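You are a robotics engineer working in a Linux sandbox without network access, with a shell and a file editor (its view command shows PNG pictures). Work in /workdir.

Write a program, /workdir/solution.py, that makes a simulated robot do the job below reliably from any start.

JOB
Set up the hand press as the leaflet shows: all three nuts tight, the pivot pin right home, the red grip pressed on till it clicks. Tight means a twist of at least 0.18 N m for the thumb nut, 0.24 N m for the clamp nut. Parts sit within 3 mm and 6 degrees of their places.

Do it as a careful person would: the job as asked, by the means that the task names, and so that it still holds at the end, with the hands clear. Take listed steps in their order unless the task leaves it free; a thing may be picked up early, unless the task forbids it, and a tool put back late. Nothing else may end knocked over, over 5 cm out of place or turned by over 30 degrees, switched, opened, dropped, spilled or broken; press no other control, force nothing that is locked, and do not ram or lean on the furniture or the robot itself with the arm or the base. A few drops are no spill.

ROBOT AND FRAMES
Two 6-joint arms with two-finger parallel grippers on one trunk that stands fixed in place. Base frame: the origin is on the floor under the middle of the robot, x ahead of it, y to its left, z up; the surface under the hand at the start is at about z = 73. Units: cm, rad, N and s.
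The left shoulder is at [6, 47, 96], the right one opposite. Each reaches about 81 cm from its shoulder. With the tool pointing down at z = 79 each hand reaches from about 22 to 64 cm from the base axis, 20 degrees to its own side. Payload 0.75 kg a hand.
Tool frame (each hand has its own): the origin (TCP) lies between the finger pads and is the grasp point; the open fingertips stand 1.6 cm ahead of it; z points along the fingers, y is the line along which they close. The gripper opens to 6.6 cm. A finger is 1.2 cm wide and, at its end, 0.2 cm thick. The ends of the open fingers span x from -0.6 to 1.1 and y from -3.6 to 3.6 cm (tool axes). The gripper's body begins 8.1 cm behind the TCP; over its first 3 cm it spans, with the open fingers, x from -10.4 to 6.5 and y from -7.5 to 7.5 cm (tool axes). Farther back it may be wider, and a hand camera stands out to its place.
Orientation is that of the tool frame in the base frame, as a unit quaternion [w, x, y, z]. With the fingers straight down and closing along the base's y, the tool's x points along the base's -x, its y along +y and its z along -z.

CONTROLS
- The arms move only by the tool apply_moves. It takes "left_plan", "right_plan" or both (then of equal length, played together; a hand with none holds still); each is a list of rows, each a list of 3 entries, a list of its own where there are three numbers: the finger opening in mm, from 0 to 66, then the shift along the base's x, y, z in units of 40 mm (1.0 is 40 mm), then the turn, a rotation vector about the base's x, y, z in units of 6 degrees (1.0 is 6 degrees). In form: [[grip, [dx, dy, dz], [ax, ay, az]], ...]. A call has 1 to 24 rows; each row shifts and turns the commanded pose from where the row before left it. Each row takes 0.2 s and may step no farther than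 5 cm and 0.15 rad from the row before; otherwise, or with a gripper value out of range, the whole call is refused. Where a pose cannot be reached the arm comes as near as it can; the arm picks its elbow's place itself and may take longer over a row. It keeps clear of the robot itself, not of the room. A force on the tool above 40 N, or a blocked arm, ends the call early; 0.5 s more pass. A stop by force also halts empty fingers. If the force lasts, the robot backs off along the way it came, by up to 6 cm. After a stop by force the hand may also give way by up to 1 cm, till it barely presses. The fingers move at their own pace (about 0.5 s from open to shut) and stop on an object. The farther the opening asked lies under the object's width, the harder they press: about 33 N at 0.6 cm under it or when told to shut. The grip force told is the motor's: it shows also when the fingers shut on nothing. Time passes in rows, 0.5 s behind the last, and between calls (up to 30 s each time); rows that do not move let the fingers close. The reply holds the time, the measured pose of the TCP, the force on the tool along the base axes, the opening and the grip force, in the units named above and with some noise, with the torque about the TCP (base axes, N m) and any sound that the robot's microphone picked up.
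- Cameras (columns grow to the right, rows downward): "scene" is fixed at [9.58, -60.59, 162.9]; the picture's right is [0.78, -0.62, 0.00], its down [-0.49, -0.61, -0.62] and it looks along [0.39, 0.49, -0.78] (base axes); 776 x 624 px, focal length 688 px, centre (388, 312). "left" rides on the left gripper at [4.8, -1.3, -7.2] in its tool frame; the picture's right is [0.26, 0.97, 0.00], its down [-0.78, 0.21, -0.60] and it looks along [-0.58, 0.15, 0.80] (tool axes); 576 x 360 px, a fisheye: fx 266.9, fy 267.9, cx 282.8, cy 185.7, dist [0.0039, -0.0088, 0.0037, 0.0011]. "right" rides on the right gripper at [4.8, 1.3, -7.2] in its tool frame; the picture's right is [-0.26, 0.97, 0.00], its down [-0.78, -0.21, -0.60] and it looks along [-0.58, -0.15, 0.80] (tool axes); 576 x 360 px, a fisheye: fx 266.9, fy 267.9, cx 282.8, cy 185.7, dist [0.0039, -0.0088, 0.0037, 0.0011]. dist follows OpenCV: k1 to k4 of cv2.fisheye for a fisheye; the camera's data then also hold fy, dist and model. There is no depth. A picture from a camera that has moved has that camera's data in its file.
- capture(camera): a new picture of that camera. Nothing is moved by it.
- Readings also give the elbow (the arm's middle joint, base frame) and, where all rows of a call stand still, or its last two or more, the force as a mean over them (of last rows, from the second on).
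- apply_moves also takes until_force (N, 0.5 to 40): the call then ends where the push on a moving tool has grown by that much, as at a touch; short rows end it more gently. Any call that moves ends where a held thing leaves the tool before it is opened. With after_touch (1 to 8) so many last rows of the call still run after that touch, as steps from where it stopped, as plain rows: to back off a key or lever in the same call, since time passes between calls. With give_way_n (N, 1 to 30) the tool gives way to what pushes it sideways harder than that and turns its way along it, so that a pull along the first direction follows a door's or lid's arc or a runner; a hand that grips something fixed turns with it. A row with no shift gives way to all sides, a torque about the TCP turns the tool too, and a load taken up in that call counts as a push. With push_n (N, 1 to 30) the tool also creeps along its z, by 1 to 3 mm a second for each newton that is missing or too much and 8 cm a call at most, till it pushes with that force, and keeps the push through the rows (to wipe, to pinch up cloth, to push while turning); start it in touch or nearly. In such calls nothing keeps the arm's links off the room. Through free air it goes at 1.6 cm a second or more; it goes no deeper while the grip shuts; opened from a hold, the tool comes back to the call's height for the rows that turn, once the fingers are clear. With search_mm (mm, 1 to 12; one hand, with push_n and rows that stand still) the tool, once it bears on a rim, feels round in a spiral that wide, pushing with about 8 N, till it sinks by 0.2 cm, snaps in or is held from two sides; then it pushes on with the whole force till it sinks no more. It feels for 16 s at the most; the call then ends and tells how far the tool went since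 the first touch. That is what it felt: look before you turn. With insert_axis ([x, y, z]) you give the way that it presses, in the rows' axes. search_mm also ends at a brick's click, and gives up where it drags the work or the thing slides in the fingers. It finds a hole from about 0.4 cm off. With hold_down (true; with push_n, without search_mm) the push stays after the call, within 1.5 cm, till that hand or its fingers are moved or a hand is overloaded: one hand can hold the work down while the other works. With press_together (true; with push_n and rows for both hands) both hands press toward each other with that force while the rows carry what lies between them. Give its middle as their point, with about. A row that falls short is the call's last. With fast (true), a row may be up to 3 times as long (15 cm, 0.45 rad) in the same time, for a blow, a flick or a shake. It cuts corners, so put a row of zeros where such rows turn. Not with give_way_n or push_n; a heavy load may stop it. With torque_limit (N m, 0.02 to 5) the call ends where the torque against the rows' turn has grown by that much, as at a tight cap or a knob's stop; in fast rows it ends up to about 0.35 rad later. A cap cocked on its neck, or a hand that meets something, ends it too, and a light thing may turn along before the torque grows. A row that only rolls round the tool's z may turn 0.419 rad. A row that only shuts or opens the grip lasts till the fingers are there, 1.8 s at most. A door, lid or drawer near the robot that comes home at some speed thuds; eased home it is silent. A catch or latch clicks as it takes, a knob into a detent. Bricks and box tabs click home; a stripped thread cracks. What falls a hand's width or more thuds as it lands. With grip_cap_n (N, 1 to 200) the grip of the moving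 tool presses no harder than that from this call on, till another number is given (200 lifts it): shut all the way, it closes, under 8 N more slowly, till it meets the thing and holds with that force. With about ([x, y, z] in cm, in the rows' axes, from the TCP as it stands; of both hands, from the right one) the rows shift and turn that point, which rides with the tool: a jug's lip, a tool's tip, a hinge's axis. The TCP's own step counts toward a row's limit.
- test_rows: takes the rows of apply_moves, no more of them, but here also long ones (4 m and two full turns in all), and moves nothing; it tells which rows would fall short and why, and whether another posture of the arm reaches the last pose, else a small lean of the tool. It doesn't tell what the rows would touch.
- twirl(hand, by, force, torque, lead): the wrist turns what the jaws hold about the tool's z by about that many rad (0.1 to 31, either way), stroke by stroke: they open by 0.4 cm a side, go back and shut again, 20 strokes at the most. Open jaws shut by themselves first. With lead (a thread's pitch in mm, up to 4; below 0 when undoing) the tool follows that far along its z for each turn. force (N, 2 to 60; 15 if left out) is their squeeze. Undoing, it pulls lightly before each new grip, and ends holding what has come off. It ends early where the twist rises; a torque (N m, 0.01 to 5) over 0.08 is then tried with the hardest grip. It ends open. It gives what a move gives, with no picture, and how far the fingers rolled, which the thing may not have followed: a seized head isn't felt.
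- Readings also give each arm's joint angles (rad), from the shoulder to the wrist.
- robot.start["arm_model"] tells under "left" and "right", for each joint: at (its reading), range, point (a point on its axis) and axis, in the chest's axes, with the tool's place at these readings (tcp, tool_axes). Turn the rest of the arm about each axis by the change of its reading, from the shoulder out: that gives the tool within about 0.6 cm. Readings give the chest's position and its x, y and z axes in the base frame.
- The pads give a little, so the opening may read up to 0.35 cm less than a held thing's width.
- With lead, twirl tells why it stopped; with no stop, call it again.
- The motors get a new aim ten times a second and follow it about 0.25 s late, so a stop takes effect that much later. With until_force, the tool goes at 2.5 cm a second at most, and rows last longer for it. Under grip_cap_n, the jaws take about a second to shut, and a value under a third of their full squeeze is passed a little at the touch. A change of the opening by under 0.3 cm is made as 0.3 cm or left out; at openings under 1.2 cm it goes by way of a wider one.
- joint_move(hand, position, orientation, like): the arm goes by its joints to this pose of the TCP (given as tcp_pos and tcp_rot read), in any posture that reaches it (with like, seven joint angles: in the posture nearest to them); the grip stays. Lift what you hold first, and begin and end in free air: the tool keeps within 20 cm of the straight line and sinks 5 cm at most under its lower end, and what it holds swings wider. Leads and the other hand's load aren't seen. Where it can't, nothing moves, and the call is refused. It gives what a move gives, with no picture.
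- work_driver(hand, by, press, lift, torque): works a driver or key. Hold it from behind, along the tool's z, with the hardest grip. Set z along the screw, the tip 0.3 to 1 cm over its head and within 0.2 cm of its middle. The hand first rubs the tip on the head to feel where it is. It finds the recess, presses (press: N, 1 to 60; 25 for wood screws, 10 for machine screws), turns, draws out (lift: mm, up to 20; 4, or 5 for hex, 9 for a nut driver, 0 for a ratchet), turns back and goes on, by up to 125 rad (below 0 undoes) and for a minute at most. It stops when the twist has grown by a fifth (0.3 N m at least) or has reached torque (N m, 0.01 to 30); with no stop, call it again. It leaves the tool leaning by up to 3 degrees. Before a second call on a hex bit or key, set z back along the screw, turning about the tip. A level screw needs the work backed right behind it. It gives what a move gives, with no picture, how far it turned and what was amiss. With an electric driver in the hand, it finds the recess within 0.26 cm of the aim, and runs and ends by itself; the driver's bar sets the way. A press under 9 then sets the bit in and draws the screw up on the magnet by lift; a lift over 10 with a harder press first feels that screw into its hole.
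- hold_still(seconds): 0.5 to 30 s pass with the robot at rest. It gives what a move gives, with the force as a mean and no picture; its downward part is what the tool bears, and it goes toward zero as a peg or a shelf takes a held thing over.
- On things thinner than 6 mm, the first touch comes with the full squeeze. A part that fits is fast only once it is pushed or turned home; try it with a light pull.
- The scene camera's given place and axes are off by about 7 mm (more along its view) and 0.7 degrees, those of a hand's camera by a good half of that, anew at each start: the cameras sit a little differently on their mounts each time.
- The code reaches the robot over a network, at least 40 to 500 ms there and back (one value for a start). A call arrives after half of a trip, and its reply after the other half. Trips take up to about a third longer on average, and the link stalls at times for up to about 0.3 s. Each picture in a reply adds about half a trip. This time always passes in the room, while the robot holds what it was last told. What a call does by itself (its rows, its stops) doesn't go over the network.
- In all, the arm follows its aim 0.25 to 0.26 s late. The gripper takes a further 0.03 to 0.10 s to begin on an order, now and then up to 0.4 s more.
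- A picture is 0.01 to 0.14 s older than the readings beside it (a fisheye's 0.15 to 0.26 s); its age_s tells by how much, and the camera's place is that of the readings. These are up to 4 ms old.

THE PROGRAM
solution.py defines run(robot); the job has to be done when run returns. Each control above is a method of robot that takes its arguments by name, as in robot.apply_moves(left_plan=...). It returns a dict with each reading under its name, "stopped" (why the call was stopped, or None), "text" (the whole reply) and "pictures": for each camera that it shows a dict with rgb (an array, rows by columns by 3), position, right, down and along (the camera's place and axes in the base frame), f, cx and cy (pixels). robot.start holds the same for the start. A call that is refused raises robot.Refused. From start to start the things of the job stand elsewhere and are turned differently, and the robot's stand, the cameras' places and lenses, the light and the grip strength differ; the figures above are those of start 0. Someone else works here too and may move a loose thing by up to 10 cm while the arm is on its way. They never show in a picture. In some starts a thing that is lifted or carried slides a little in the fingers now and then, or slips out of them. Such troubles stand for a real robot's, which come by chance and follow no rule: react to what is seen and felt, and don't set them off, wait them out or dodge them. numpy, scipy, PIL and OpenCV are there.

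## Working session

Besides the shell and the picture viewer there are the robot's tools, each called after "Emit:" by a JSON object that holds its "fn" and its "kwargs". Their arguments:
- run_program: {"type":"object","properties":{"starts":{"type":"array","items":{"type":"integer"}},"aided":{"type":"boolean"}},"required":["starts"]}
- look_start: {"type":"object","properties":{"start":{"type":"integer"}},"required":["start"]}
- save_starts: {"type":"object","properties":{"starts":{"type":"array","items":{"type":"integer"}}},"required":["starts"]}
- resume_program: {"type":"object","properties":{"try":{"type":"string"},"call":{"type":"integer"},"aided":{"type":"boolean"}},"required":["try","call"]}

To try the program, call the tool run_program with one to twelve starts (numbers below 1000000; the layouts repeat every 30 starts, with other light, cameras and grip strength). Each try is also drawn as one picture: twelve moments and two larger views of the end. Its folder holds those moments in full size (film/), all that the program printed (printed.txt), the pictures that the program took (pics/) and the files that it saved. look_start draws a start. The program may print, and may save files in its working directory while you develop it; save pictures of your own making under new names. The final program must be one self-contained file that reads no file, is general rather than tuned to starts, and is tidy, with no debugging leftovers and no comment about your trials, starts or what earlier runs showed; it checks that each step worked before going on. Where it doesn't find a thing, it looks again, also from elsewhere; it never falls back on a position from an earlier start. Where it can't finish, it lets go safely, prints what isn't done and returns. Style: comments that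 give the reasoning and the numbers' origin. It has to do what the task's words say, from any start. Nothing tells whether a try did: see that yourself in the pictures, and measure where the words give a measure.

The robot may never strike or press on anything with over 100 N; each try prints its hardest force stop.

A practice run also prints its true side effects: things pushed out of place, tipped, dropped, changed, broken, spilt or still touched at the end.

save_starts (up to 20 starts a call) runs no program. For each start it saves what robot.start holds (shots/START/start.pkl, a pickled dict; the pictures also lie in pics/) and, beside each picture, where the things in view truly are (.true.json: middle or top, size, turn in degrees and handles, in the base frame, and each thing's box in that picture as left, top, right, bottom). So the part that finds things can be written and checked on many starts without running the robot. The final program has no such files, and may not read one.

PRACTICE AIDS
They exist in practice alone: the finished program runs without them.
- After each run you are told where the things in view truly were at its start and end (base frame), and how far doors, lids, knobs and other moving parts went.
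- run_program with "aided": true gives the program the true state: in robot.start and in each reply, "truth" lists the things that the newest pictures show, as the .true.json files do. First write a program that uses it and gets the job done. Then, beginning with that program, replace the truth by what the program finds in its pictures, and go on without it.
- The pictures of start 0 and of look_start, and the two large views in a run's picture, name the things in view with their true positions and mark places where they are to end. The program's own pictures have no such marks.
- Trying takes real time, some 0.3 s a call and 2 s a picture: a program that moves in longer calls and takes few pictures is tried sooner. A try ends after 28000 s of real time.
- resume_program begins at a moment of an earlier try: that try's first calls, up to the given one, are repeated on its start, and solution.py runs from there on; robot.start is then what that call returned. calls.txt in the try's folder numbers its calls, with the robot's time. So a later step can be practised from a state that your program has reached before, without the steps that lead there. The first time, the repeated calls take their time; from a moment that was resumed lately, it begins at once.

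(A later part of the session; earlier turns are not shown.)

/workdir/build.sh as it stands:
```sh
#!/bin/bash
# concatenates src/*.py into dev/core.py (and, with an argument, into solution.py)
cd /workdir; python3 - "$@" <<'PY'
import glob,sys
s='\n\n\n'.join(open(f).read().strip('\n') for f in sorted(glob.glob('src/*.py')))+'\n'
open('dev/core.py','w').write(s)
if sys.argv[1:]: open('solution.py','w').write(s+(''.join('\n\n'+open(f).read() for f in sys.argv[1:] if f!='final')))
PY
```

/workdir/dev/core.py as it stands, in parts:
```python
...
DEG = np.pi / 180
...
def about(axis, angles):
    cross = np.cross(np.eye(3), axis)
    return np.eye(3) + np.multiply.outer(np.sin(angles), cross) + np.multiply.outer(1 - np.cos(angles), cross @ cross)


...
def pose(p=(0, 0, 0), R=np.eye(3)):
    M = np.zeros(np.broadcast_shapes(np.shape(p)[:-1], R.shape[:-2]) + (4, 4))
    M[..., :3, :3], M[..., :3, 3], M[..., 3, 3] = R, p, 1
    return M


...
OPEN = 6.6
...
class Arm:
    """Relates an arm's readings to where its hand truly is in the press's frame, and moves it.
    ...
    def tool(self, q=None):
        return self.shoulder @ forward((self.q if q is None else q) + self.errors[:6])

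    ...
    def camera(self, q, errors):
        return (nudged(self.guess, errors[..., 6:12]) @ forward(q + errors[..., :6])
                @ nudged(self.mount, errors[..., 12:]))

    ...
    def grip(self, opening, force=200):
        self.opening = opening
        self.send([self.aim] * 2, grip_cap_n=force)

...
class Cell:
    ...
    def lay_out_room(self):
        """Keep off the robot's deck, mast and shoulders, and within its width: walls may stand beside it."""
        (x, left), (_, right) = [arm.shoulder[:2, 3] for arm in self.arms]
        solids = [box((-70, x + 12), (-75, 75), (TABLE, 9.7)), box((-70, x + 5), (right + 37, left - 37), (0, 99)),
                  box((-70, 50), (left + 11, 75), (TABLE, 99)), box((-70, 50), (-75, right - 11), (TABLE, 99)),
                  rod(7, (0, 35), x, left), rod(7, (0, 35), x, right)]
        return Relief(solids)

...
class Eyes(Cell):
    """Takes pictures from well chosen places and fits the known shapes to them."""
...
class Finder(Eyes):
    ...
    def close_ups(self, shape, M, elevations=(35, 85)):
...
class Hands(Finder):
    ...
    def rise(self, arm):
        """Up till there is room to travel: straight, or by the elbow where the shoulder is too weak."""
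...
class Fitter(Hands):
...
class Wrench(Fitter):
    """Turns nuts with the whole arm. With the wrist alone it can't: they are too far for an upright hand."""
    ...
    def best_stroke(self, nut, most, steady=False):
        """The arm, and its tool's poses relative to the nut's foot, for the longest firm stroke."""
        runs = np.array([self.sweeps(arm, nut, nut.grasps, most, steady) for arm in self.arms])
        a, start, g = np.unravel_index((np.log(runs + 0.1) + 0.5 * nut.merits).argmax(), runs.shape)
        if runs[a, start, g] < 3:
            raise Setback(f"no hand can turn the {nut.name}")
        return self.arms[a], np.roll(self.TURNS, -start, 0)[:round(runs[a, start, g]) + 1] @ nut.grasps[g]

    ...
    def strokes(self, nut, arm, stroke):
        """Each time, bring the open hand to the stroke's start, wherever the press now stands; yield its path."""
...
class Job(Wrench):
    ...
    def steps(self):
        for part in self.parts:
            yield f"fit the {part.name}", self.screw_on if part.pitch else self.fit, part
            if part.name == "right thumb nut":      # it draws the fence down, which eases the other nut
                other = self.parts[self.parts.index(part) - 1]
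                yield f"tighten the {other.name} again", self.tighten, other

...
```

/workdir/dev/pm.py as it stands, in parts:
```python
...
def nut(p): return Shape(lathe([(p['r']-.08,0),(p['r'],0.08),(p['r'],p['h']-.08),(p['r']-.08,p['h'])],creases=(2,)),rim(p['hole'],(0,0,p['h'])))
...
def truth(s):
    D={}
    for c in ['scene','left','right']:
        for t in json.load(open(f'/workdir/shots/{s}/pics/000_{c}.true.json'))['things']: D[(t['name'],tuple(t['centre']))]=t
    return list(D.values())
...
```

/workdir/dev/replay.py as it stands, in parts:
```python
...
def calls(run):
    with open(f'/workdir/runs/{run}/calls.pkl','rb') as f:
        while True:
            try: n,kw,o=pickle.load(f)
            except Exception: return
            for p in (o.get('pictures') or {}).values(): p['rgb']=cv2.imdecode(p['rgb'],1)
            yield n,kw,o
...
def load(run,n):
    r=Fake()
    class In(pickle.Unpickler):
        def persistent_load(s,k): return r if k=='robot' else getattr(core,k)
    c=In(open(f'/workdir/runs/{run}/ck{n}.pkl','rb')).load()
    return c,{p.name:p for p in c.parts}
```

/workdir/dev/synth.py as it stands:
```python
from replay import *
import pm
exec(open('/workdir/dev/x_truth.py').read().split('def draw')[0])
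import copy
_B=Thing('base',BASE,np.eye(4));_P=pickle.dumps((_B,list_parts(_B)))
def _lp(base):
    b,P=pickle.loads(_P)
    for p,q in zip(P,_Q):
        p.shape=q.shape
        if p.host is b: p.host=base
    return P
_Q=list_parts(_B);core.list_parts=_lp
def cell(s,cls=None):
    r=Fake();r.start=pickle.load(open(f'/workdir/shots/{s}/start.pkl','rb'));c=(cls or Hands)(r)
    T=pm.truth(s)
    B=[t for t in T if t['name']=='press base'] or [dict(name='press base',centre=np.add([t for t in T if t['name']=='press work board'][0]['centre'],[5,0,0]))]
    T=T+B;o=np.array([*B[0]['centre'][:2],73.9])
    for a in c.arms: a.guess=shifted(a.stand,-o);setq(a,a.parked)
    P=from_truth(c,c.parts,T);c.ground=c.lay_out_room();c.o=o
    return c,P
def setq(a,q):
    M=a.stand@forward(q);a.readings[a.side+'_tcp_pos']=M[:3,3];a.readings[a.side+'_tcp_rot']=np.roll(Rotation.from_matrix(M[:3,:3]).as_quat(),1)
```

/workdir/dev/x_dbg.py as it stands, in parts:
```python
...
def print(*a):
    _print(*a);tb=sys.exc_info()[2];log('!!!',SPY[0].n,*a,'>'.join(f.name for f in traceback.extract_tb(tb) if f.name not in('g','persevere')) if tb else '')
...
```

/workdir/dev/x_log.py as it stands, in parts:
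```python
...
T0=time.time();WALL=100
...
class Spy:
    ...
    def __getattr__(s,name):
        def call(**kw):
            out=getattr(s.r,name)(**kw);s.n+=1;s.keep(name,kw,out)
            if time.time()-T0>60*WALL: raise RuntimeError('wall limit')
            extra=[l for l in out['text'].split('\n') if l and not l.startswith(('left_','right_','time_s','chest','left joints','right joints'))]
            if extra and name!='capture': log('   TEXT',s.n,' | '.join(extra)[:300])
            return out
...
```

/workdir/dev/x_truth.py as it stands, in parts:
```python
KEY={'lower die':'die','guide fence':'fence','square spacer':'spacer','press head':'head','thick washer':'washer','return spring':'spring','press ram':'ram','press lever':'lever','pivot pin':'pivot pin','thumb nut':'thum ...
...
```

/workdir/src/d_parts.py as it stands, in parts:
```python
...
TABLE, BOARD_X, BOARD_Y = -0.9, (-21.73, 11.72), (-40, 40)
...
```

Emit:
{"fn": "run_program", "kwargs": {"starts": [61,65,66,67,68,71,73,75,78,80,81,82], "aided": true}}

```text
start 61: the program ran to its end; ended at 291 s after 81 calls; force stops 0; side effects: none; picture: runs/041_start61/film.png
truly, at the start (base frame, cm): lower die middle [29.2, -8.3, 75.1], turned 48.0 degrees; guide fence middle [26.9, 15.0, 73.6], turned 85.0 degrees; square spacer middle [54.6, 13.6, 76.6], turned -11.0 degrees; press head middle [66.3, 16.7, 77.8], turned 34.0 degrees; thick washer middle [34.5, 18.5, 74.9], turned -90.0 degrees; return spring middle [51.4, -27.9, 75.0], turned -166.0 degrees; press ram middle [61.9, -29.4, 78.5], turned 24.0 degrees; press lever middle [53.3, -21.8, 77.6], turned -85.0 degrees; pivot pin middle [34.5, -26.1, 75.5], turned -37.0 degrees; thumb nut middle [38.7,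 12.5, 74.5], turned -20.0 degrees; thumb nut middle [49.3, -8.2, 74.5], turned -3.0 degrees; clamp nut middle [34.4, 36.8, 74.9], turned -48.0 degrees; lever grip middle [38.3, -15.2, 77.1], turned 178.0 degrees; press work board middle [45.5, 2.5, 75.4], turned -90.0 degrees; press base middle [50.5, 2.5, 82.5], turned -90.0 degrees
truly, at the end (base frame, cm): lower die middle [29.2, -8.3, 75.1], turned 48.0 degrees; guide fence middle [26.9, 15.0, 73.6], turned 85.0 degrees; square spacer middle [54.6, 13.6, 76.6], turned -11.0 degrees; press head middle [66.3, 16.7, 77.8], turned 34.0 degrees; thick washer middle [34.5, 18.5, 74.9], turned -90.0 degrees; return spring middle [51.4, -27.9, 75.0], turned -166.0 degrees; press ram middle [61.9, -29.4, 78.5], turned 24.0 degrees; press lever middle [53.3, -21.8, 77.6], turned -85.0 degrees; pivot pin middle [34.5, -26.1, 75.5], turned -37.0 degrees; thumb nut middle [38.7, 12.5, 74.5], turned -20.0 degrees; thumb nut middle [49.3, -8.2, 74.5], turned -3.0 degrees; clamp nut middle [34.4, 36.8, 74.9], turned -48.0 degrees; lever grip middle [38.3, -15.2, 77.1], turned 178.0 degrees
The press is set up.

start 65: the program ran to its end; ended at 266 s after 77 calls; force stops 0; side effects: none; picture: runs/041_start65/film.png
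truly, at the start (base frame, cm): lower die middle [26.8, -6.7, 74.3], turned 90.0 degrees; guide fence middle [33.6, 7.7, 74.5], turned 131.0 degrees; square spacer middle [66.6, 12.9, 74.6], turned -61.0 degrees; press head middle [56.7, 33.3, 78.2], turned 109.0 degrees; thick washer middle [34.5, 18.5, 74.9], turned -90.0 degrees; return spring middle [58.8, -7.6, 75.0], turned -73.0 degrees; press ram middle [52.1, -12.7, 78.5], turned 25.0 degrees; press lever middle [53.3, -21.8, 77.6], turned -85.0 degrees; pivot pin middle [34.5, -26.1, 75.5], turned -39.0 degrees; thumb nut middle [50.4, 12.6, 74.5], turned -17.0 degrees; thumb nut middle [42.3, -9.2, 74.5], turned 103.0 degrees; clamp nut middle [27.9, 17.6, 74.6], turned -134.0 degrees; lever grip middle [39.5, -15.5, 77.1], turned 67.0 degrees; press work board middle [45.5, 2.5, 75.4], turned -90.0 degrees; press base middle [50.5, 2.5, 82.5], turned -90.0 degrees
truly, at the end (base frame, cm): guide fence middle [33.6, 7.7, 74.5], turned 131.0 degrees; square spacer middle [66.6, 12.9, 74.6], turned -61.0 degrees; press head middle [56.7, 33.3, 78.2], turned 109.0 degrees; thick washer middle [34.5, 18.5, 74.9], turned -90.0 degrees; return spring middle [58.8, -7.6, 75.0], turned -73.0 degrees; press ram middle [52.1, -12.7, 78.5], turned 25.0 degrees; press lever middle [53.3, -21.8, 77.6], turned -85.0 degrees; pivot pin middle [34.5, -26.1, 75.5], turned -39.0 degrees; thumb nut middle [50.4, 12.6, 74.5], turned -17.0 degrees; thumb nut middle [42.3, -9.2, 74.5], turned 103.0 degrees; clamp nut middle [27.9, 17.6, 74.6], turned -134.0 degrees; lever grip middle [39.5, -15.5, 77.1], turned 67.0 degrees; leaflet middle [75.2, -27.3, 86.3], turned -94.0 degrees
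The press is set up.

start 66: the program ran to its end; ended at 212 s after 72 calls; force stops 0; side effects: none; picture: runs/041_start66/film.png
truly, at the start (base frame, cm): lower die middle [35.2, -33.5, 75.1], turned -170.0 degrees; guide fence middle [36.6, 3.8, 74.5], turned 78.0 degrees; square spacer middle [68.7, 12.9, 76.3], turned -133.0 degrees; press head middle [56.9, 26.3, 78.2], turned -108.0 degrees; thick washer middle [39.5, 13.5, 74.9], turned -90.0 degrees; return spring middle [64.7, -21.2, 75.0], turned 96.0 degrees; press ram middle [56.2, -13.4, 78.5], turned 54.0 degrees; press lever middle [58.3, -26.8, 77.6], turned -85.0 degrees; pivot pin middle [39.5, -31.1, 75.5], turned -37.0 degrees; thumb nut middle [54.0, 14.7, 74.5], turned 128.0 degrees; thumb nut middle [48.5, -13.2, 74.5], turned 106.0 degrees; clamp nut middle [39.7, 19.7, 74.9], turned -178.0 degrees; lever grip middle [47.8, -30.1, 77.1], turned -44.0 degrees; press work board middle [50.5, -2.5, 75.4], turned -90.0 degrees; press base middle [55.5, -2.5, 82.5], turned -90.0 degrees
truly, at the end (base frame, cm): lower die middle [35.2, -33.5, 75.1], turned -170.0 degrees; guide fence middle [36.6, 3.8, 74.5], turned 78.0 degrees; square spacer middle [68.7, 12.9, 76.3], turned -133.0 degrees; press head middle [56.9, 26.3, 78.2], turned -108.0 degrees; thick washer middle [39.5, 13.5, 74.9], turned -90.0 degrees; return spring middle [64.7, -21.2, 75.0], turned 96.0 degrees; press ram middle [56.2, -13.4, 78.5], turned 54.0 degrees; press lever middle [58.3, -26.8, 77.6], turned -85.0 degrees; pivot pin middle [39.5, -31.1, 75.5], turned -37.0 degrees; thumb nut middle [54.0, 14.7, 74.5], turned 128.0 degrees; thumb nut middle [48.5, -13.2, 74.5], turned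 106.0 degrees; clamp nut middle [39.7, 19.7, 74.9], turned -178.0 degrees; lever grip middle [47.8, -30.1, 77.1], turned -44.0 degrees
The press is set up.

start 67: the program ran to its end; ended at 276 s after 86 calls; force stops 0; side effects: none; picture: runs/041_start67/film.png
truly, at the start (base frame, cm): lower die middle [43.1, 8.3, 75.1], turned -80.0 degrees; guide fence middle [23.1, -20.1, 74.3], turned -80.0 degrees; square spacer middle [52.0, 29.5, 76.6], turned -112.0 degrees; press head middle [52.6, 16.9, 78.2], turned -77.0 degrees; thick washer middle [29.5, 13.5, 74.9], turned -90.0 degrees; return spring middle [50.9, -39.1, 75.0], turned 100.0 degrees; press ram middle [53.1, -22.8, 78.5], turned -146.0 degrees; press lever middle [48.3, -26.8, 77.6], turned -85.0 degrees; pivot pin middle [29.5, -31.1, 75.5], turned -38.0 degrees; thumb nut middle [37.8, 14.4, 74.5], turned -97.0 degrees; thumb nut middle [35.4, -21.0, 74.5], turned -18.0 degrees; clamp nut middle [32.1, 18.4, 74.9], turned -90.0 degrees; lever grip middle [36.0, -29.1, 77.1], turned -10.0 degrees; press base middle [45.5, -2.5, 82.5], turned -90.0 degrees; press work board middle [40.5, -2.5, 75.4], turned -90.0 degrees
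truly, at the end (base frame, cm): lower die middle [43.1, 8.3, 75.1], turned -80.0 degrees; guide fence middle [23.1, -20.1, 74.3], turned -80.0 degrees; square spacer middle [52.0, 29.5, 76.6], turned -112.0 degrees; press head middle [52.6, 16.9, 78.2], turned -77.0 degrees; thick washer middle [29.5, 13.5, 74.9], turned -90.0 degrees; return spring middle [50.9, -39.1, 75.0], turned 100.0 degrees; press ram middle [53.1, -22.8, 78.5], turned -146.0 degrees; press lever middle [48.3, -26.8, 77.6], turned -85.0 degrees; pivot pin middle [29.5, -31.1, 75.5], turned -38.0 degrees; thumb nut middle [37.8, 14.4, 74.5], turned -97.0 degrees; thumb nut middle [35.4, -21.0, 74.5], turned -18.0 degrees; clamp nut middle [32.1, 18.4, 74.9], turned -90.0 degrees; lever grip middle [36.0, -29.1, 77.1], turned -10.0 degrees; leaflet middle [74.1, -25.4, 86.3], turned -93.0 degrees
The press is set up.

start 68: the program ran to its end; ended at 227 s after 81 calls; force stops 0; side effects: none; picture: runs/041_start68/film.png
truly, at the start (base frame, cm): lower die middle [39.2, 3.9, 75.1], turned 52.0 degrees; guide fence middle [32.4, -2.3, 74.5], turned 101.0 degrees; square spacer middle [64.9, -4.1, 75.7], turned -161.0 degrees; press head middle [51.4, 27.4, 78.2], turned -170.0 degrees; thick washer middle [34.5, 8.5, 74.9], turned -90.0 degrees; return spring middle [64.4, 6.4, 74.1], turned 178.0 degrees; press ram middle [63.9, -40.3, 77.6], turned -88.0 degrees; press lever middle [53.3, -31.8, 77.6], turned -85.0 degrees; pivot pin middle [34.5, -36.1, 75.5], turned -44.0 degrees; thumb nut middle [43.3, 15.7, 74.5], turned -92.0 degrees; thumb nut middle [37.5, -16.9, 74.5], turned -126.0 degrees; clamp nut middle [35.7, 29.0, 74.9], turned -64.0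 degrees; lever grip middle [44.6, -27.5, 77.1], turned 105.0 degrees; press base middle [50.5, -7.5, 82.5], turned -90.0 degrees; press work board middle [45.5, -7.5, 75.4], turned -90.0 degrees
truly, at the end (base frame, cm): lower die middle [39.2, 3.9, 75.1], turned 52.0 degrees; guide fence middle [32.4, -2.3, 74.5], turned 101.0 degrees; square spacer middle [64.9, -4.1, 75.7], turned -161.0 degrees; press head middle [51.4, 27.4, 78.2], turned -170.0 degrees; thick washer middle [34.5, 8.5, 74.9], turned -90.0 degrees; return spring middle [64.4, 6.4, 74.1], turned 178.0 degrees; press ram middle [63.9, -40.3, 77.6], turned -88.0 degrees; press lever middle [53.3, -31.8, 77.6], turned -85.0 degrees; pivot pin middle [34.5, -36.1, 75.5], turned -44.0 degrees; thumb nut middle [43.3, 15.7, 74.5], turned -92.0 degrees; thumb nut middle [37.5, -16.9, 74.5], turned -126.0 degrees; clamp nut middle [35.7, 29.0, 74.9], turned -64.0 degrees; lever grip middle [44.6, -27.5, 77.1], turned 105.0 degrees
The press is set up.

start 71: the program ran to its end; ended at 181 s after 62 calls; force stops 0; side effects: none; picture: runs/041_start71/film.png
truly, at the start (base frame, cm): lower die middle [37.7, -34.4, 75.1], turned -15.0 degrees; guide fence middle [35.5, 9.7, 74.5], turned 55.0 degrees; square spacer middle [59.0, 16.3, 76.6], turned 32.0 degrees; press head middle [57.9, 28.3, 78.2], turned -151.0 degrees; thick washer middle [34.5, 18.5, 74.9], turned -90.0 degrees; return spring middle [65.2, -14.2, 74.0], turned -83.0 degrees; press ram middle [57.6, -34.3, 78.5], turned -118.0 degrees; press lever middle [53.3, -21.8, 77.6], turned -85.0 degrees; pivot pin middle [34.5, -26.1, 75.5], turned -44.0 degrees; thumb nut middle [40.8, 19.0, 74.5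], turned 121.0 degrees; thumb nut middle [46.0, -10.4, 74.5], turned 166.0 degrees; clamp nut middle [29.8, 31.8, 74.9], turned -109.0 degrees; lever grip middle [47.8, -17.3, 77.1], turned -87.0 degrees; press work board middle [45.5, 2.5, 75.4], turned -90.0 degrees; press base middle [50.5, 2.5, 82.5], turned -90.0 degrees
truly, at the end (base frame, cm): lower die middle [37.7, -34.4, 75.1], turned -15.0 degrees; guide fence middle [35.5, 9.7, 74.5], turned 55.0 degrees; square spacer middle [59.0, 16.3, 76.6], turned 32.0 degrees; press head middle [57.9, 28.3, 78.2], turned -151.0 degrees; thick washer middle [34.5, 18.5, 74.9], turned -90.0 degrees; return spring middle [65.2, -14.2, 74.0], turned -83.0 degrees; press ram middle [57.6, -34.3, 78.5], turned -118.0 degrees; press lever middle [53.3, -21.8, 77.6], turned -85.0 degrees; pivot pin middle [34.5, -26.1, 75.5], turned -44.0 degrees; thumb nut middle [40.8, 19.0, 74.5], turned 121.0 degrees; thumb nut middle [46.0, -10.4, 74.5], turned 166.0 degrees; clamp nut middle [29.8, 31.8, 74.9], turned -109.0 degrees; lever grip middle [47.8, -17.3, 77.1], turned -87.0 degrees
The press is set up.

start 73: the program ran to its end; ended at 222 s after 67 calls; force stops 0; side effects: none; picture: runs/041_start73/film.png
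truly, at the start (base frame, cm): lower die middle [35.1, 10.1, 75.1], turned 108.0 degrees; guide fence middle [30.5, -1.9, 74.5], turned -68.0 degrees; square spacer middle [67.2, 14.0, 74.6], turned -8.0 degrees; press head middle [54.8, 24.2, 78.2], turned -101.0 degrees; thick washer middle [34.5, 18.5, 74.9], turned -90.0 degrees; return spring middle [59.7, -12.1, 75.0], turned -176.0 degrees; press ram middle [66.7, -33.9, 74.9], turned 72.0 degrees; press lever middle [53.3, -21.8, 77.6], turned -85.0 degrees; pivot pin middle [34.5, -26.1, 75.5], turned -38.0 degrees; thumb nut middle [50.4, 16.9, 74.5], turned -53.0 degrees; thumb nut middle [46.9, -12.5, 74.5], turned 86.0 degrees; clamp nut middle [33.8, 35.8, 74.9], turned -70.0 degrees; lever grip middle [41.8, -18.6, 77.1], turned -97.0 degrees; press work board middle [45.5, 2.5, 75.4], turned -90.0 degrees; press base middle [50.5, 2.5, 82.5], turned -90.0 degrees
truly, at the end (base frame, cm): lower die middle [35.1, 10.1, 75.1], turned 108.0 degrees; guide fence middle [30.5, -1.9, 74.5], turned -68.0 degrees; square spacer middle [67.2, 14.0, 74.6], turned -8.0 degrees; press head middle [54.8, 24.2, 78.2], turned -101.0 degrees; thick washer middle [34.5, 18.5, 74.9], turned -90.0 degrees; return spring middle [59.7, -12.1, 75.0], turned -176.0 degrees; press ram middle [66.7, -33.9, 74.9], turned 72.0 degrees; press lever middle [53.3, -21.8, 77.6], turned -85.0 degrees; pivot pin middle [34.5, -26.1, 75.5], turned -38.0 degrees; thumb nut middle [50.4, 16.9, 74.5], turned -53.0 degrees; thumb nut middle [46.9, -12.5, 74.5], turned 86.0 degrees; clamp nut middle [33.8, 35.8, 74.9], turned -70.0 degrees; lever grip middle [41.8, -18.6, 77.1], turned -97.0 degrees
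The press is set up.

start 75: the program ran to its end; ended at 275 s after 80 calls; force stops 0; side effects: none; picture: runs/041_start75/film.png
truly, at the start (base frame, cm): lower die middle [37.2, -31.9, 75.1], turned 88.0 degrees; guide fence middle [29.8, -4.9, 74.5], turned -53.0 degrees; square spacer middle [56.9, 22.1, 76.6], turned 138.0 degrees; press head middle [46.0, 25.0, 78.2], turned 167.0 degrees; thick washer middle [29.5, 18.5, 74.9], turned -90.0 degrees; return spring middle [59.2, 1.0, 74.0], turned 90.0 degrees; press ram middle [59.0, -15.2, 77.6], turned -106.0 degrees; press lever middle [48.3, -21.8, 77.6], turned -85.0 degrees; pivot pin middle [29.5, -26.1, 75.5], turned -38.0 degrees; thumb nut middle [33.6, 7.2, 74.5], turned -66.0 degrees; thumb nut middle [43.7, -16.5, 74.5], turned 32.0 degrees; clamp nut middle [27.5, 29.7, 74.9], turned 125.0 degrees; lever grip middle [33.8, -20.4, 77.1], turned -133.0 degrees; press base middle [45.5, 2.5, 82.5], turned -90.0 degrees; press work board middle [40.5, 2.5, 75.4], turned -90.0 degrees; leaflet middle [73.5, -23.8, 86.3], turned -86.0 degrees
truly, at the end (base frame, cm): lower die middle [37.2, -31.9, 75.1], turned 88.0 degrees; guide fence middle [29.8, -4.9, 74.5], turned -53.0 degrees; square spacer middle [56.9, 22.1, 76.6], turned 138.0 degrees; press head middle [46.0, 25.0, 78.2], turned 167.0 degrees; thick washer middle [29.5, 18.5, 74.9], turned -90.0 degrees; return spring middle [59.2, 1.0, 74.0], turned 90.0 degrees; press ram middle [59.0, -15.2, 77.6], turned -106.0 degrees; press lever middle [48.3, -21.8, 77.6], turned -85.0 degrees; pivot pin middle [29.5, -26.1, 75.5], turned -38.0 degrees; thumb nut middle [33.6, 7.2, 74.5], turned -66.0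 degrees; thumb nut middle [43.7, -16.5, 74.5], turned 32.0 degrees; clamp nut middle [27.5, 29.7, 74.9], turned 125.0 degrees; lever grip middle [33.8, -20.4, 77.1], turned -133.0 degrees; leaflet middle [73.5, -23.8, 86.3], turned -86.0 degrees
The press is set up.

start 78: the program ran to its end; ended at 255 s after 83 calls; force stops 0; side effects: none; picture: runs/041_start78/film.png
truly, at the start (base frame, cm): lower die middle [33.3, -7.5, 75.1], turned -113.0 degrees; guide fence middle [35.9, 5.2, 74.5], turned 109.0 degrees; square spacer middle [60.5, 23.8, 76.6], turned 4.0 degrees; press head middle [50.2, 26.9, 78.2], turned -94.0 degrees; thick washer middle [34.5, 18.5, 74.9], turned -90.0 degrees; return spring middle [62.2, -12.6, 75.0], turned -126.0 degrees; press ram middle [66.7, -36.0, 75.1], turned -105.0 degrees; press lever middle [53.3, -21.8, 77.6], turned -85.0 degrees; pivot pin middle [34.5, -26.1, 75.5], turned -38.0 degrees; thumb nut middle [45.6, 19.2, 74.5], turned 2.0 degrees; thumb nut middle [41.2, -13.8, 74.5], turned -54.0 degrees; clamp nut middle [29.7, 37.4, 74.9], turned 142.0 degrees; lever grip middle [38.5, -23.7, 77.1], turned -73.0 degrees; press work board middle [45.5, 2.5, 75.4], turned -90.0 degrees; press base middle [50.5, 2.5, 82.5], turned -90.0 degrees
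truly, at the end (base frame, cm): lower die middle [33.3, -7.5, 75.1], turned -113.0 degrees; guide fence middle [35.9, 5.2, 74.5], turned 109.0 degrees; square spacer middle [60.5, 23.8, 76.6], turned 4.0 degrees; press head middle [50.2, 26.9, 78.2], turned -94.0 degrees; thick washer middle [34.5, 18.5, 74.9], turned -90.0 degrees; return spring middle [62.2, -12.6, 75.0], turned -126.0 degrees; press ram middle [66.7, -36.0, 75.1], turned -105.0 degrees; press lever middle [53.3, -21.8, 77.6], turned -85.0 degrees; pivot pin middle [34.5, -26.1, 75.5], turned -38.0 degrees; thumb nut middle [45.6, 19.2, 74.5], turned 2.0 degrees; thumb nut middle [41.2, -13.8, 74.5], turned -54.0 degrees; clamp nut middle [29.7, 37.4, 74.9], turned 142.0 degrees; lever grip middle [38.5, -23.7, 77.1], turned -73.0 degrees
The press is set up.

start 80: the program ran to its end; ended at 245 s after 82 calls; force stops 0; side effects: none; picture: runs/041_start80/film.png
truly, at the start (base frame, cm): lower die middle [43.9, -22.3, 75.1], turned 101.0 degrees; guide fence middle [29.4, -21.8, 74.5], turned -73.0 degrees; square spacer middle [53.9, -20.8, 76.6], turned 26.0 degrees; press head middle [58.3, 25.2, 78.2], turned 61.0 degrees; thick washer middle [34.5, 13.5, 74.9], turned -90.0 degrees; return spring middle [65.0, -33.9, 74.0], turned 88.0 degrees; press ram middle [60.8, -20.1, 78.5], turned 80.0 degrees; press lever middle [53.3, -26.8, 77.6], turned -85.0 degrees; pivot pin middle [34.5, -31.1, 75.5], turned -44.0 degrees; thumb nut middle [46.6, 11.3, 74.5], turned 3.0 degrees; thumb nut middle [37.6, -14.4, 74.5], turned 15.0 degrees; clamp nut middle [29.3, 28.9, 74.9], turned -44.0 degrees; lever grip middle [41.6, -28.7, 77.1], turned 17.0 degrees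; press work board middle [45.5, -2.5, 75.4], turned -90.0 degrees; press base middle [50.5, -2.5, 82.5], turned -90.0 degrees
truly, at the end (base frame, cm): lower die middle [43.9, -22.3, 75.1], turned 101.0 degrees; guide fence middle [29.4, -21.8, 74.5], turned -73.0 degrees; square spacer middle [53.9, -20.8, 76.6], turned 26.0 degrees; press head middle [58.3, 25.2, 78.2], turned 61.0 degrees; thick washer middle [34.5, 13.5, 74.9], turned -90.0 degrees; return spring middle [65.0, -33.9, 74.0], turned 88.0 degrees; press ram middle [60.8, -20.1, 78.5], turned 80.0 degrees; press lever middle [53.3, -26.8, 77.6], turned -85.0 degrees; pivot pin middle [34.5, -31.1, 75.5], turned -44.0 degrees; thumb nut middle [46.6, 11.3, 74.5], turned 3.0 degrees; thumb nut middle [37.6, -14.4, 74.5], turned 15.0 degrees; clamp nut middle [29.3, 28.9, 74.9], turned -44.0 degrees; lever grip middle [41.6, -28.7, 77.1], turned 17.0 degrees
The press is set up.

start 81: the program ran to its end; ended at 184 s after 66 calls; force stops 0; side effects: none; picture: runs/041_start81/film.png
truly, at the start (base frame, cm): lower die middle [41.4, -35.4, 75.1], turned -20.0 degrees; guide fence middle [33.3, -11.8, 74.5], turned -111.0 degrees; square spacer middle [52.6, -13.6, 76.6], turned -14.0 degrees; press head middle [52.3, 25.9, 78.2], turned 105.0 degrees; thick washer middle [34.5, 13.5, 74.9], turned -90.0 degrees; return spring middle [53.2, -41.5, 75.0], turned 52.0 degrees; press ram middle [54.3, -31.1, 78.5], turned 105.0 degrees; press lever middle [53.3, -26.8, 77.6], turned -85.0 degrees; pivot pin middle [34.5, -31.1, 75.5], turned -34.0 degrees; thumb nut middle [43.8, 16.3, 74.5], turned 87.0 degrees; thumb nut middle [45.3, -16.7, 74.5], turned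 91.0 degrees; clamp nut middle [27.6, 20.8, 74.5], turned -95.0 degrees; lever grip middle [45.8, -29.6, 77.1], turned -172.0 degrees; press work board middle [45.5, -2.5, 75.4], turned -90.0 degrees; press base middle [50.5, -2.5, 82.5], turned -90.0 degrees
truly, at the end (base frame, cm): lower die middle [41.4, -35.4, 75.1], turned -20.0 degrees; guide fence middle [33.3, -11.8, 74.5], turned -111.0 degrees; square spacer middle [52.6, -13.6, 76.6], turned -14.0 degrees; press head middle [52.3, 25.9, 78.2], turned 105.0 degrees; thick washer middle [34.5, 13.5, 74.9], turned -90.0 degrees; return spring middle [53.2, -41.5, 75.0], turned 52.0 degrees; press ram middle [54.3, -31.1, 78.5], turned 105.0 degrees; press lever middle [53.3, -26.8, 77.6], turned -85.0 degrees; pivot pin middle [34.5, -31.1, 75.5], turned -34.0 degrees; thumb nut middle [43.8, 16.3, 74.5], turned 87.0 degrees; thumb nut middle [45.3, -16.7, 74.5], turned 91.0 degrees; clamp nut middle [27.6, 20.8, 74.5], turned -95.0 degrees; lever grip middle [45.8, -29.6, 77.1], turned -172.0 degrees; leaflet middle [77.7, -31.9, 86.3], turned -95.0 degrees
The press is set up.

start 82: the program ran to its end; ended at 215 s after 74 calls; force stops 0; side effects: none; picture: runs/041_start82/film.png
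truly, at the start (base frame, cm): lower die middle [31.7, 5.6, 74.3], turned 90.0 degrees; guide fence middle [36.6, -11.3, 74.5], turned 53.0 degrees; square spacer middle [58.2, 9.9, 76.6], turned -78.0 degrees; press head middle [61.6, 22.7, 78.2], turned -54.0 degrees; thick washer middle [39.5, 13.5, 74.9], turned -90.0 degrees; return spring middle [59.7, -39.3, 75.0], turned 170.0 degrees; press ram middle [67.0, -26.0, 78.5], turned -72.0 degrees; press lever middle [58.3, -26.8, 77.6], turned -85.0 degrees; pivot pin middle [39.5, -31.1, 75.5], turned -39.0 degrees; thumb nut middle [50.0, 14.4, 74.5], turned 143.0 degrees; thumb nut middle [45.0, -15.4, 74.5], turned 113.0 degrees; clamp nut middle [38.7, 28.0, 74.9], turned 44.0 degrees; lever grip middle [50.8, -21.6, 77.1], turned 87.0 degrees; press work board middle [50.5, -2.5, 75.4], turned -90.0 degrees; press base middle [55.5, -2.5, 82.5], turned -90.0 degrees
truly, at the end (base frame, cm): lower die middle [31.7, 5.6, 74.3], turned 90.0 degrees; guide fence middle [36.6, -11.3, 74.5], turned 53.0 degrees; square spacer middle [58.2, 9.9, 76.6], turned -78.0 degrees; press head middle [61.6, 22.7, 78.2], turned -54.0 degrees; thick washer middle [39.5, 13.5, 74.9], turned -90.0 degrees; return spring middle [59.7, -39.3, 75.0], turned 170.0 degrees; press ram middle [67.0, -26.0, 78.5], turned -72.0 degrees; press lever middle [58.3, -26.8, 77.6], turned -85.0 degrees; pivot pin middle [39.5, -31.1, 75.5], turned -39.0 degrees; thumb nut middle [50.0, 14.4, 74.5], turned 143.0 degrees; thumb nut middle [45.0, -15.4, 74.5], turned 113.0 degrees; clamp nut middle [38.7, 28.0, 74.9], turned 44.0 degrees; lever grip middle [50.8, -21.6, 77.1], turned 87.0 degrees
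The press is set up.
```

```bash
cd /workdir; for d in runs/041_*; do echo -n "${d#*start}: "; ./lg $d/log.txt | grep -v 'CHECKP\|=====' | tr '\n' ';'; echo; done; ls runs/041_start61
```

```text
61: 57 survey 17 cpu 10;79 recognise 22 cpu 113 head [15.8 14.2 3.9] t6 T[-0.0 0.0 -0.0] t6;!!! 79 The press is set up. ;END t 291 cpu 137 MB 312;
65: 58 survey 18 cpu 11;75 recognise 17 cpu 77 die [-24.8 -9.2 0.4] t90 T[1.1 -0.0 0.0] t90|clamp nut [-22.6 15.1 0.7] t19 T[-0.0 -0.0 0.0] t24;!!! 75 The press is set up. ;END t 266 cpu 101 MB 313;
66: 67 survey 23 cpu 12;71 recognise 4 cpu 43 spacer [13.2 15.4 2.3] t19 T[0.0 -0.0 0.1] t20;!!! 71 The press is set up. ;END t 212 cpu 72 MB 316;
67: 77 survey 26 cpu 16;84 recognise 7 cpu 38 fence [-22.4 -17.6 0.3] t14 T[0.0 -0.0 0.1] t19;!!! 84 The press is set up. ;END t 276 cpu 75 MB 328;
68: 66 survey 24 cpu 12;80 recognise 14 cpu 47 ;!!! 80 The press is set up. ;END t 227 cpu 76 MB 330;
71: 56 survey 17 cpu 11;60 recognise 4 cpu 42 ;!!! 60 The press is set up. ;END t 181 cpu 67 MB 293;
73: 53 survey 16 cpu 10;66 recognise 13 cpu 69 ram [16.2 -36.4 1.0] t70 T[0.0 0.0 -0.0] t71;!!! 66 The press is set up. ;END t 222 cpu 93 MB 303;
75: 54 survey 16 cpu 11;79 recognise 25 cpu 76 ;!!! 79 The press is set up. ;END t 275 cpu 100 MB 306;
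78: 70 survey 22 cpu 13;81 recognise 11 cpu 45 ram [16.2 -38.5 1.0] t70 T[0.0 0.0 0.2] t68;!!! 81 The press is set up. ;END t 255 cpu 74 MB 303;
80:  TEXT 1 head pan, tilt: [-0.00, 0.95]; TEXT 2 head pan, tilt: [-0.00, 0.95]; TEXT 3 head pan, tilt: [-0.00, 0.95]; TEXT 4 head pan, tilt: [-0.00, 0.95]; TEXT 5 head pan, tilt: [-0.00, 0.95]; TEXT 6 head pan, tilt: [-0.00, 0.95]; TEXT 8 head pan, tilt: [-0.00, 0.95]; TEXT 9 head pan, tilt: [-0.00, 0.95]; TEXT 10 head pan, tilt: [-0.00, 0.95]; TEXT 11 head pan, tilt: [-0.00, 0.95]; TEXT 13 head pan, tilt: [-0.00, 0.95]; TEXT 14 head pan, tilt: [-0.00, 0.95]; TEXT 15 head pan, tilt: [-0.00, 0.95]; TEXT 17 head pan, tilt: [-0.00, 0.95]; TEXT 18 head pan, tilt: [-0.00, 0.95]; TEXT 20 head pan, tilt: [-0.00, 0.95]; TEXT 21 head pan, tilt: [-0.00, 0.95]; TEXT 23 head pan, tilt: [-0.00, 0.95]; TEXT 25 head pan, tilt: [-0.00, 0.95]; TEXT 26 head pan, tilt: [-0.00, 0.95]; TEXT 28 head pan, tilt: [-0.00, 0.95]; TEXT 29 head pan, tilt: [-0.00, 0.95]; TEXT 31 head pan, tilt: [-0.00, 0.95]; TEXT 33 head pan, tilt: [-0.00, 0.95]; TEXT 35 head pan, tilt: [-0.00, 0.95]; TEXT 37 head pan, tilt: [-0.00, 0.95]; TEXT 38 head pan, tilt: [-0.00, 0.95]; TEXT 39 head pan, tilt: [-0.00, 0.95]; TEXT 41 head pan, tilt: [-0.00, 0.95]; TEXT 42 head pan, tilt: [-0.00, 0.95]; TEXT 44 head pan, tilt: [-0.00, 0.95]; TEXT 45 head pan, tilt: [-0.00, 0.95]; TEXT 47 head pan, tilt: [-0.00, 0.95]; TEXT 48 head pan, tilt: [-0.00, 0.95]; TEXT 50 head pan, tilt: [-0.00, 0.95]; TEXT 52 head pan, tilt: [-0.00, 0.95]; TEXT 54 head pan, tilt: [-0.00, 0.95]; TEXT 55 head pan, tilt: [-0.00, 0.95]; TEXT 57 head pan, tilt: [-0.00, 0.95]; TEXT 58 head pan, tilt: [-0.00, 0.95]; TEXT 60 head pan, tilt: [-0.00, 0.95]; TEXT 62 head pan, tilt: [-0.00, 0.95]; TEXT 64 head pan, tilt: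 [-0.00, 0.95]; TEXT 66 head pan, tilt: [-0.00, 0.95]; TEXT 68 head pan, tilt: [-0.00, 0.95]; TEXT 69 head pan, tilt: [-0.00, 0.95]; TEXT 71 head pan, tilt: [-0.00, 0.95]; TEXT 73 head pan, tilt: [-0.00, 0.95]; TEXT 75 head pan, tilt: [-0.00, 0.95];76 survey 25 cpu 13; TEXT 77 head pan, tilt: [-0.00, 0.95]; TEXT 79 head pan, tilt: [-0.00, 0.95]; TEXT 80 head pan, tilt: [-0.00, 0.95];81 recognise 5 cpu 48 ;!!! 81 The press is set up. ; TEXT 82 head pan, tilt: [-0.00, 0.95];END t 245 cpu 82 MB 324;
81: 65 survey 23 cpu 13;65 recognise 0 cpu 30 clamp nut [-22.9 23.3 0.7] t20 T[-0.0 0.0 -0.1] t21;!!! 65 The press is set up. ;END t 184 cpu 59 MB 309;
82: 72 survey 23 cpu 13;72 recognise 0 cpu 38 ;!!! 72 The press is set up. ;END t 215 cpu 67 MB 305;
calls.pkl
calls.txt
ck0.pkl
ck79.pkl
film
film.png
log.txt
pics
printed.txt
solution.py
```

```bash
cd /workdir; sed -i "s/'left joints','right joints'/'left joints','right joints','head pan'/" dev/x_log.py; cat > /tmp/a.py <<'E'
from replay import *
for s in (80,81):
    o=next(calls(f'041_start{s}'))[2];print(s,{k:(np.round(p['position']).tolist(),p['rgb'].shape,round(p['f'])) for k,p in o['pictures'].items()},o['chest position'],[k for k in o if not k.startswith(('left','right'))])
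E
./py /tmp/a.py; ls runs/041_start80/film | head -20; python3 -c "
import cv2;i=cv2.imread('/workdir/runs/041_start80/film.png');print(i.shape);cv2.imwrite('/workdir/tmp/a.jpg',cv2.resize(i,None,fx=.7,fy=.7,interpolation=cv2.INTER_AREA))"
```

```text
80 {'scene': ([-13.0, -0.0, 149.0], (624, 776, 3), 367), 'right': ([26.0, -15.0, 115.0], (360, 576, 3), 267), 'left': ([30.0, 6.0, 103.0], (360, 576, 3), 267)} [0.01, 0.01, 96.0] ['stopped', 'time_s', 'chest position', 'chest axes', 'head pan, tilt', 'truth', 'pictures', 'arm_model']
81 {'scene': ([17.0, -55.0, 166.0], (624, 776, 3), 705), 'right': ([30.0, -22.0, 116.0], (360, 576, 3), 267), 'left': ([29.0, 8.0, 107.0], (360, 576, 3), 267)} [0.0, -0.01, 96.0] ['stopped', 'time_s', 'chest position', 'chest axes', 'truth', 'pictures', 'arm_model']
00_0s.png
01_11s.png
02_34s.png
03_46s.png
04_60s.png
05_84s.png
06_103s.png
07_128s.png
08_145s.png
09_163s.png
10_225s.png
11_245s.png
(1000, 1280, 3)
```

View /workdir/tmp/a.jpg

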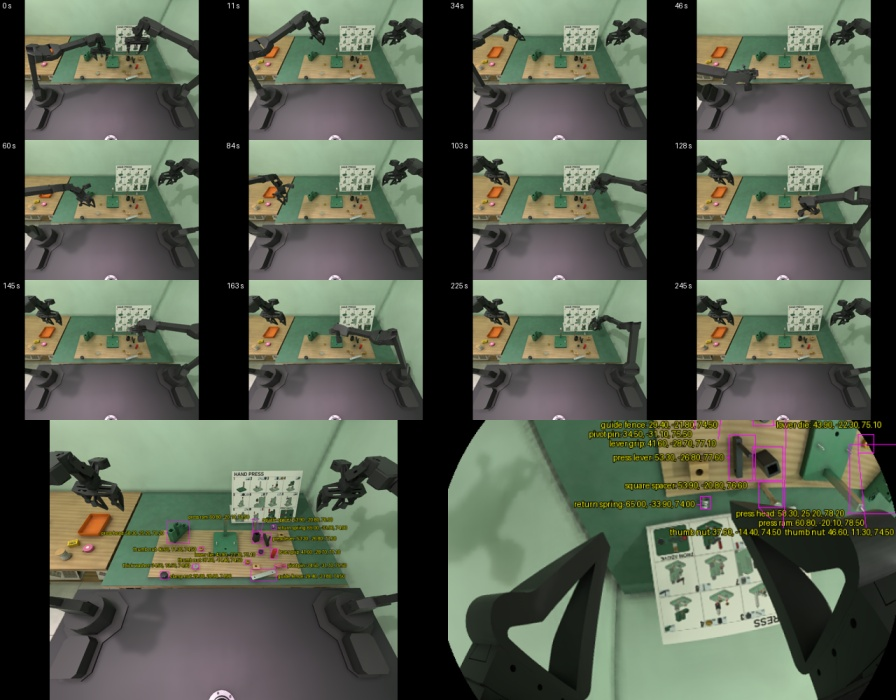

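```bash
cd /workdir; cat > dev/dry.py <<'E'
from synth import *
import re,traceback
REAL={int(d.split('start')[1])%30:d.split('/')[-1] for d in sorted(glob.glob('/workdir/runs/041_*'))}
def world(s):
    if s in REAL:
        n=max(int(re.findall(r'ck(\d+)',f)[0]) for f in glob.glob(f'/workdir/runs/{REAL[s]}/ck*.pkl'));o,_=load(REAL[s],n)
        c,P=cell(s,Job)
        for a,b in zip(c.things,o.things): a.pose=b.pose
        for a,b in zip(c.arms,o.arms): a.guess,a.errors=b.guess,b.errors
        c.ground=c.lay_out_room()
    else:
        c,P=cell(s,Job)
        if c.leaflet.pose is None: c.leaflet.pose=pose([17,-27,TABLE])
        if P['spring'].pose is None: P['spring'].pose=pose({10:[1.5,-12.2,0],25:[11.7,-1.2,0]}[s])
        for t in pm.truth(s):
            if t['tilt']>80 and KEY.get(t['name'])=='spacer': P['spacer'].pose=pickle.load(open('/workdir/tmp/f58.pkl','rb'))['spacer'] if s==28 else pose(t['centre']-c.o,about(Z,t['yaw']*DEG)@about(Y,np.pi/2))@pose([0,0,-2.75])
    for p in c.parts:
        if p.pose is None: print(s,'no',p.name);p.pose=pose([-19,-35,0])
    return c,P
ST=dict(t=0)
def send(a,aims,**k):
    a.aim=np.array(aims[-1]);setq(a,a.aim);ST['t']+=.2*len(aims)+.7
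    a.readings[a.side+'_gripper_width']=a.opening or a.expect;a.readings['stopped']=None;a.readings['heard']='snap'
Arm.send=send;Arm.leads=lambda a,q,r:0*q
def jump(a,q): a.aim=a.planned=q;a.adrift=False;setq(a,q)
Arm.jump=jump
def look(c,a):
    for h in c.arms:
        if h.load: h.load.pose=h.tool()@h.in_hand
    return types.SimpleNamespace(pose=a.camera(a.q,a.errors))
Eyes.look=look;Hands.confirm=lambda *a:0;Hands.measure_load=lambda c,a:look(c,a)
_co=Hands.close_on
def close_on(c,p,k): k.arm.expect=k.width;_co(c,p,k)
Hands.close_on=close_on
Finder.check=lambda c,p:c.close_ups(p.shape,p.pose)
def examine(c,p):
    p.fitted=True;c.close_ups(p.shape,p.pose,(25,60));p.n=getattr(p,'n',0)+1
    if not p.pitch or p.n>1: p.pose=p.goal
    return .12*(p.n==1)*(p.pitch>0)
Fitter.examine=examine
def pinch(c,nut,a,f): a.expect=nut.widths[0];a.grip(0)
Wrench.pinch=pinch
def tighten(c,nut):
    a,st=c.best_stroke(nut,8,steady=True);list(itertools.islice(c.strokes(nut,a,st),2));c.rise(a)
Wrench.tighten=tighten
_bs=Wrench.best_stroke
def bs(c,nut,*a,**k):
    r=_bs(c,nut,*a,**k);ST['o'].append('%s%d'%(r[0].side[0],len(r[1])-1));return r
Wrench.best_stroke=bs
_pl=Hands.plan
def plan(c,p):
    r=_pl(c,p);ST['c']+=r.arm.side[0].upper() if r.final else r.arm.side[0];ST['c']+='*'*(getattr(r,'gape',2)<1);return r
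Hands.plan=plan
if __name__=='__main__':
  for a in sys.argv[1:]:
    s,*only=a.split(':');s=int(s);c,P=world(s);ST.update(t=0,o=[]);T0=time.process_time()
    for name,step,p in c.steps():
        t0=time.process_time();ST['c']=''
        try:
            if not only or any(o in p.name for o in only): step(p)
        except Setback as e: ST['o'].append('\n   !! %s: %s %s'%(p.name,e,'>'.join(f.name for f in traceback.extract_tb(e.__traceback__)[2:])))
        if len(ST['c'])>1 or time.process_time()-t0>8: ST['o'].append('%s %s %.0fs'%(p.name,ST['c'],time.process_time()-t0))
        if not p.fitted:
            for a in c.arms: a.load=None;a.opening=OPEN;a.readings[a.side+'_gripper_width']=OPEN;a.jump(a.parked)
        p.pose,p.fitted=p.goal,True
    print(s,'t%.0f cpu%.0f'%(ST['t'],time.process_time()-T0),'|'.join(ST['o']),flush=True)
E
./build.sh; (timeout 570 ./py dry.py $(seq 0 2 29) > /tmp/o1 2>&1 & timeout 570 ./py dry.py $(seq 1 2 29) > /tmp/o2 2>&1; wait; cat /tmp/o1 /tmp/o2)
```

```text
0 t1113 cpu38 
   !! fence: no free way for the arm enter>line_up>watch>face>travel|l16|r8|r22|r8|r8|
   !! head: no room above the place fetch>set_down>hover|r19|r8
2 t1243 cpu57 l21|l8|r22|r8|l8|head lR 17s|r22|r8
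4 t1043 cpu30 l22|l8|
   !! right thumb nut: no free way for the arm fit>start_nut>enter>park>travel|l8|l16|l8
6 t1275 cpu29 spacer lR 4s|l16|l8|r10|r8|l8|
   !! head: no room above the place fetch>close_on>close_on>hover|head lR 4s|r9|r6
8 t1085 cpu84 
   !! spacer: no hand can get at the spacer fetch>plan>plan|spacer  60s|l17|r8|r22|r8|r8|
   !! head: no room above the place fetch>close_on>close_on>hover|head lR 5s|r18|r8
10 t1163 cpu22 l22|l8|r22|r8|l8|l16|l8
12 t1266 cpu25 spacer rL 6s|l21|l8|r16|r8|l8|l9|l6
14 t1191 cpu26 l22|l8|r22|r8|l8|l16|l8
16 t1241 cpu25 l16|l8|r12|r8|l8|r9|r6
18 t1280 cpu33 spacer lL 11s|l22|l8|r22|r8|l8|l14|l7
20 t1230 cpu31 l22|l8|r22|r8|l8|head lR 11s|r15|r8
22 t1326 cpu38 die lL 7s|spacer lR 12s|l16|l8|r21|r8|l8|r9|r6
24 t1179 cpu116 
   !! spacer: no hand can get at the spacer fetch>plan>plan|spacer  75s|l22|l8|r22|r8|l8|head lL 18s|l16|l8
1 t1118 cpu57 
   !! fence: no hand can get at the fence fetch>plan>plan|fence  16s|l22|l8|r22|r8|l8|
   !! head: no free way for the arm fetch>set_down>hover>travel|l14|l8
3 t1344 cpu58 spacer lR 17s|l16|l8|r21|r8|l8|head lR 9s|r9|r6
5 t1102 cpu122 
   !! spacer: no hand can get at the spacer fetch>plan>plan|spacer  76s|l22|l8|r19|r8|l8|head lL 13s|l16|l8|
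   !! spring: no hand can get at the spring fetch>plan>plan|spring  15s
7 t967 cpu29 
   !! fence: no hand can get at the fence fetch>plan>plan|fence  9s|
   !! left thumb nut: no room above the place fit>start_nut>enter>line_up>hover|r22|r8|r8|r19|r8
9 t1112 cpu109 
   !! spacer: no hand can get at the spacer fetch>plan>plan|spacer  81s|l22|l8|r22|r8|l8|head lL 8s|l16|l8
11 t1210 cpu23 l22|l8|r22|r8|l8|l16|l8
13 t1112 cpu97 
   !! spacer: no hand can get at the spacer fetch>plan>plan|spacer  73s|l22|l8|r22|r8|l8|l15|l8
15 t965 cpu49 
   !! left thumb nut: no free way for the arm fit>start_nut>enter>park>travel|r22|r8|l8|l19|l8|
   !! spring: no hand can get at the spring fetch>plan>plan|spring  20s
```

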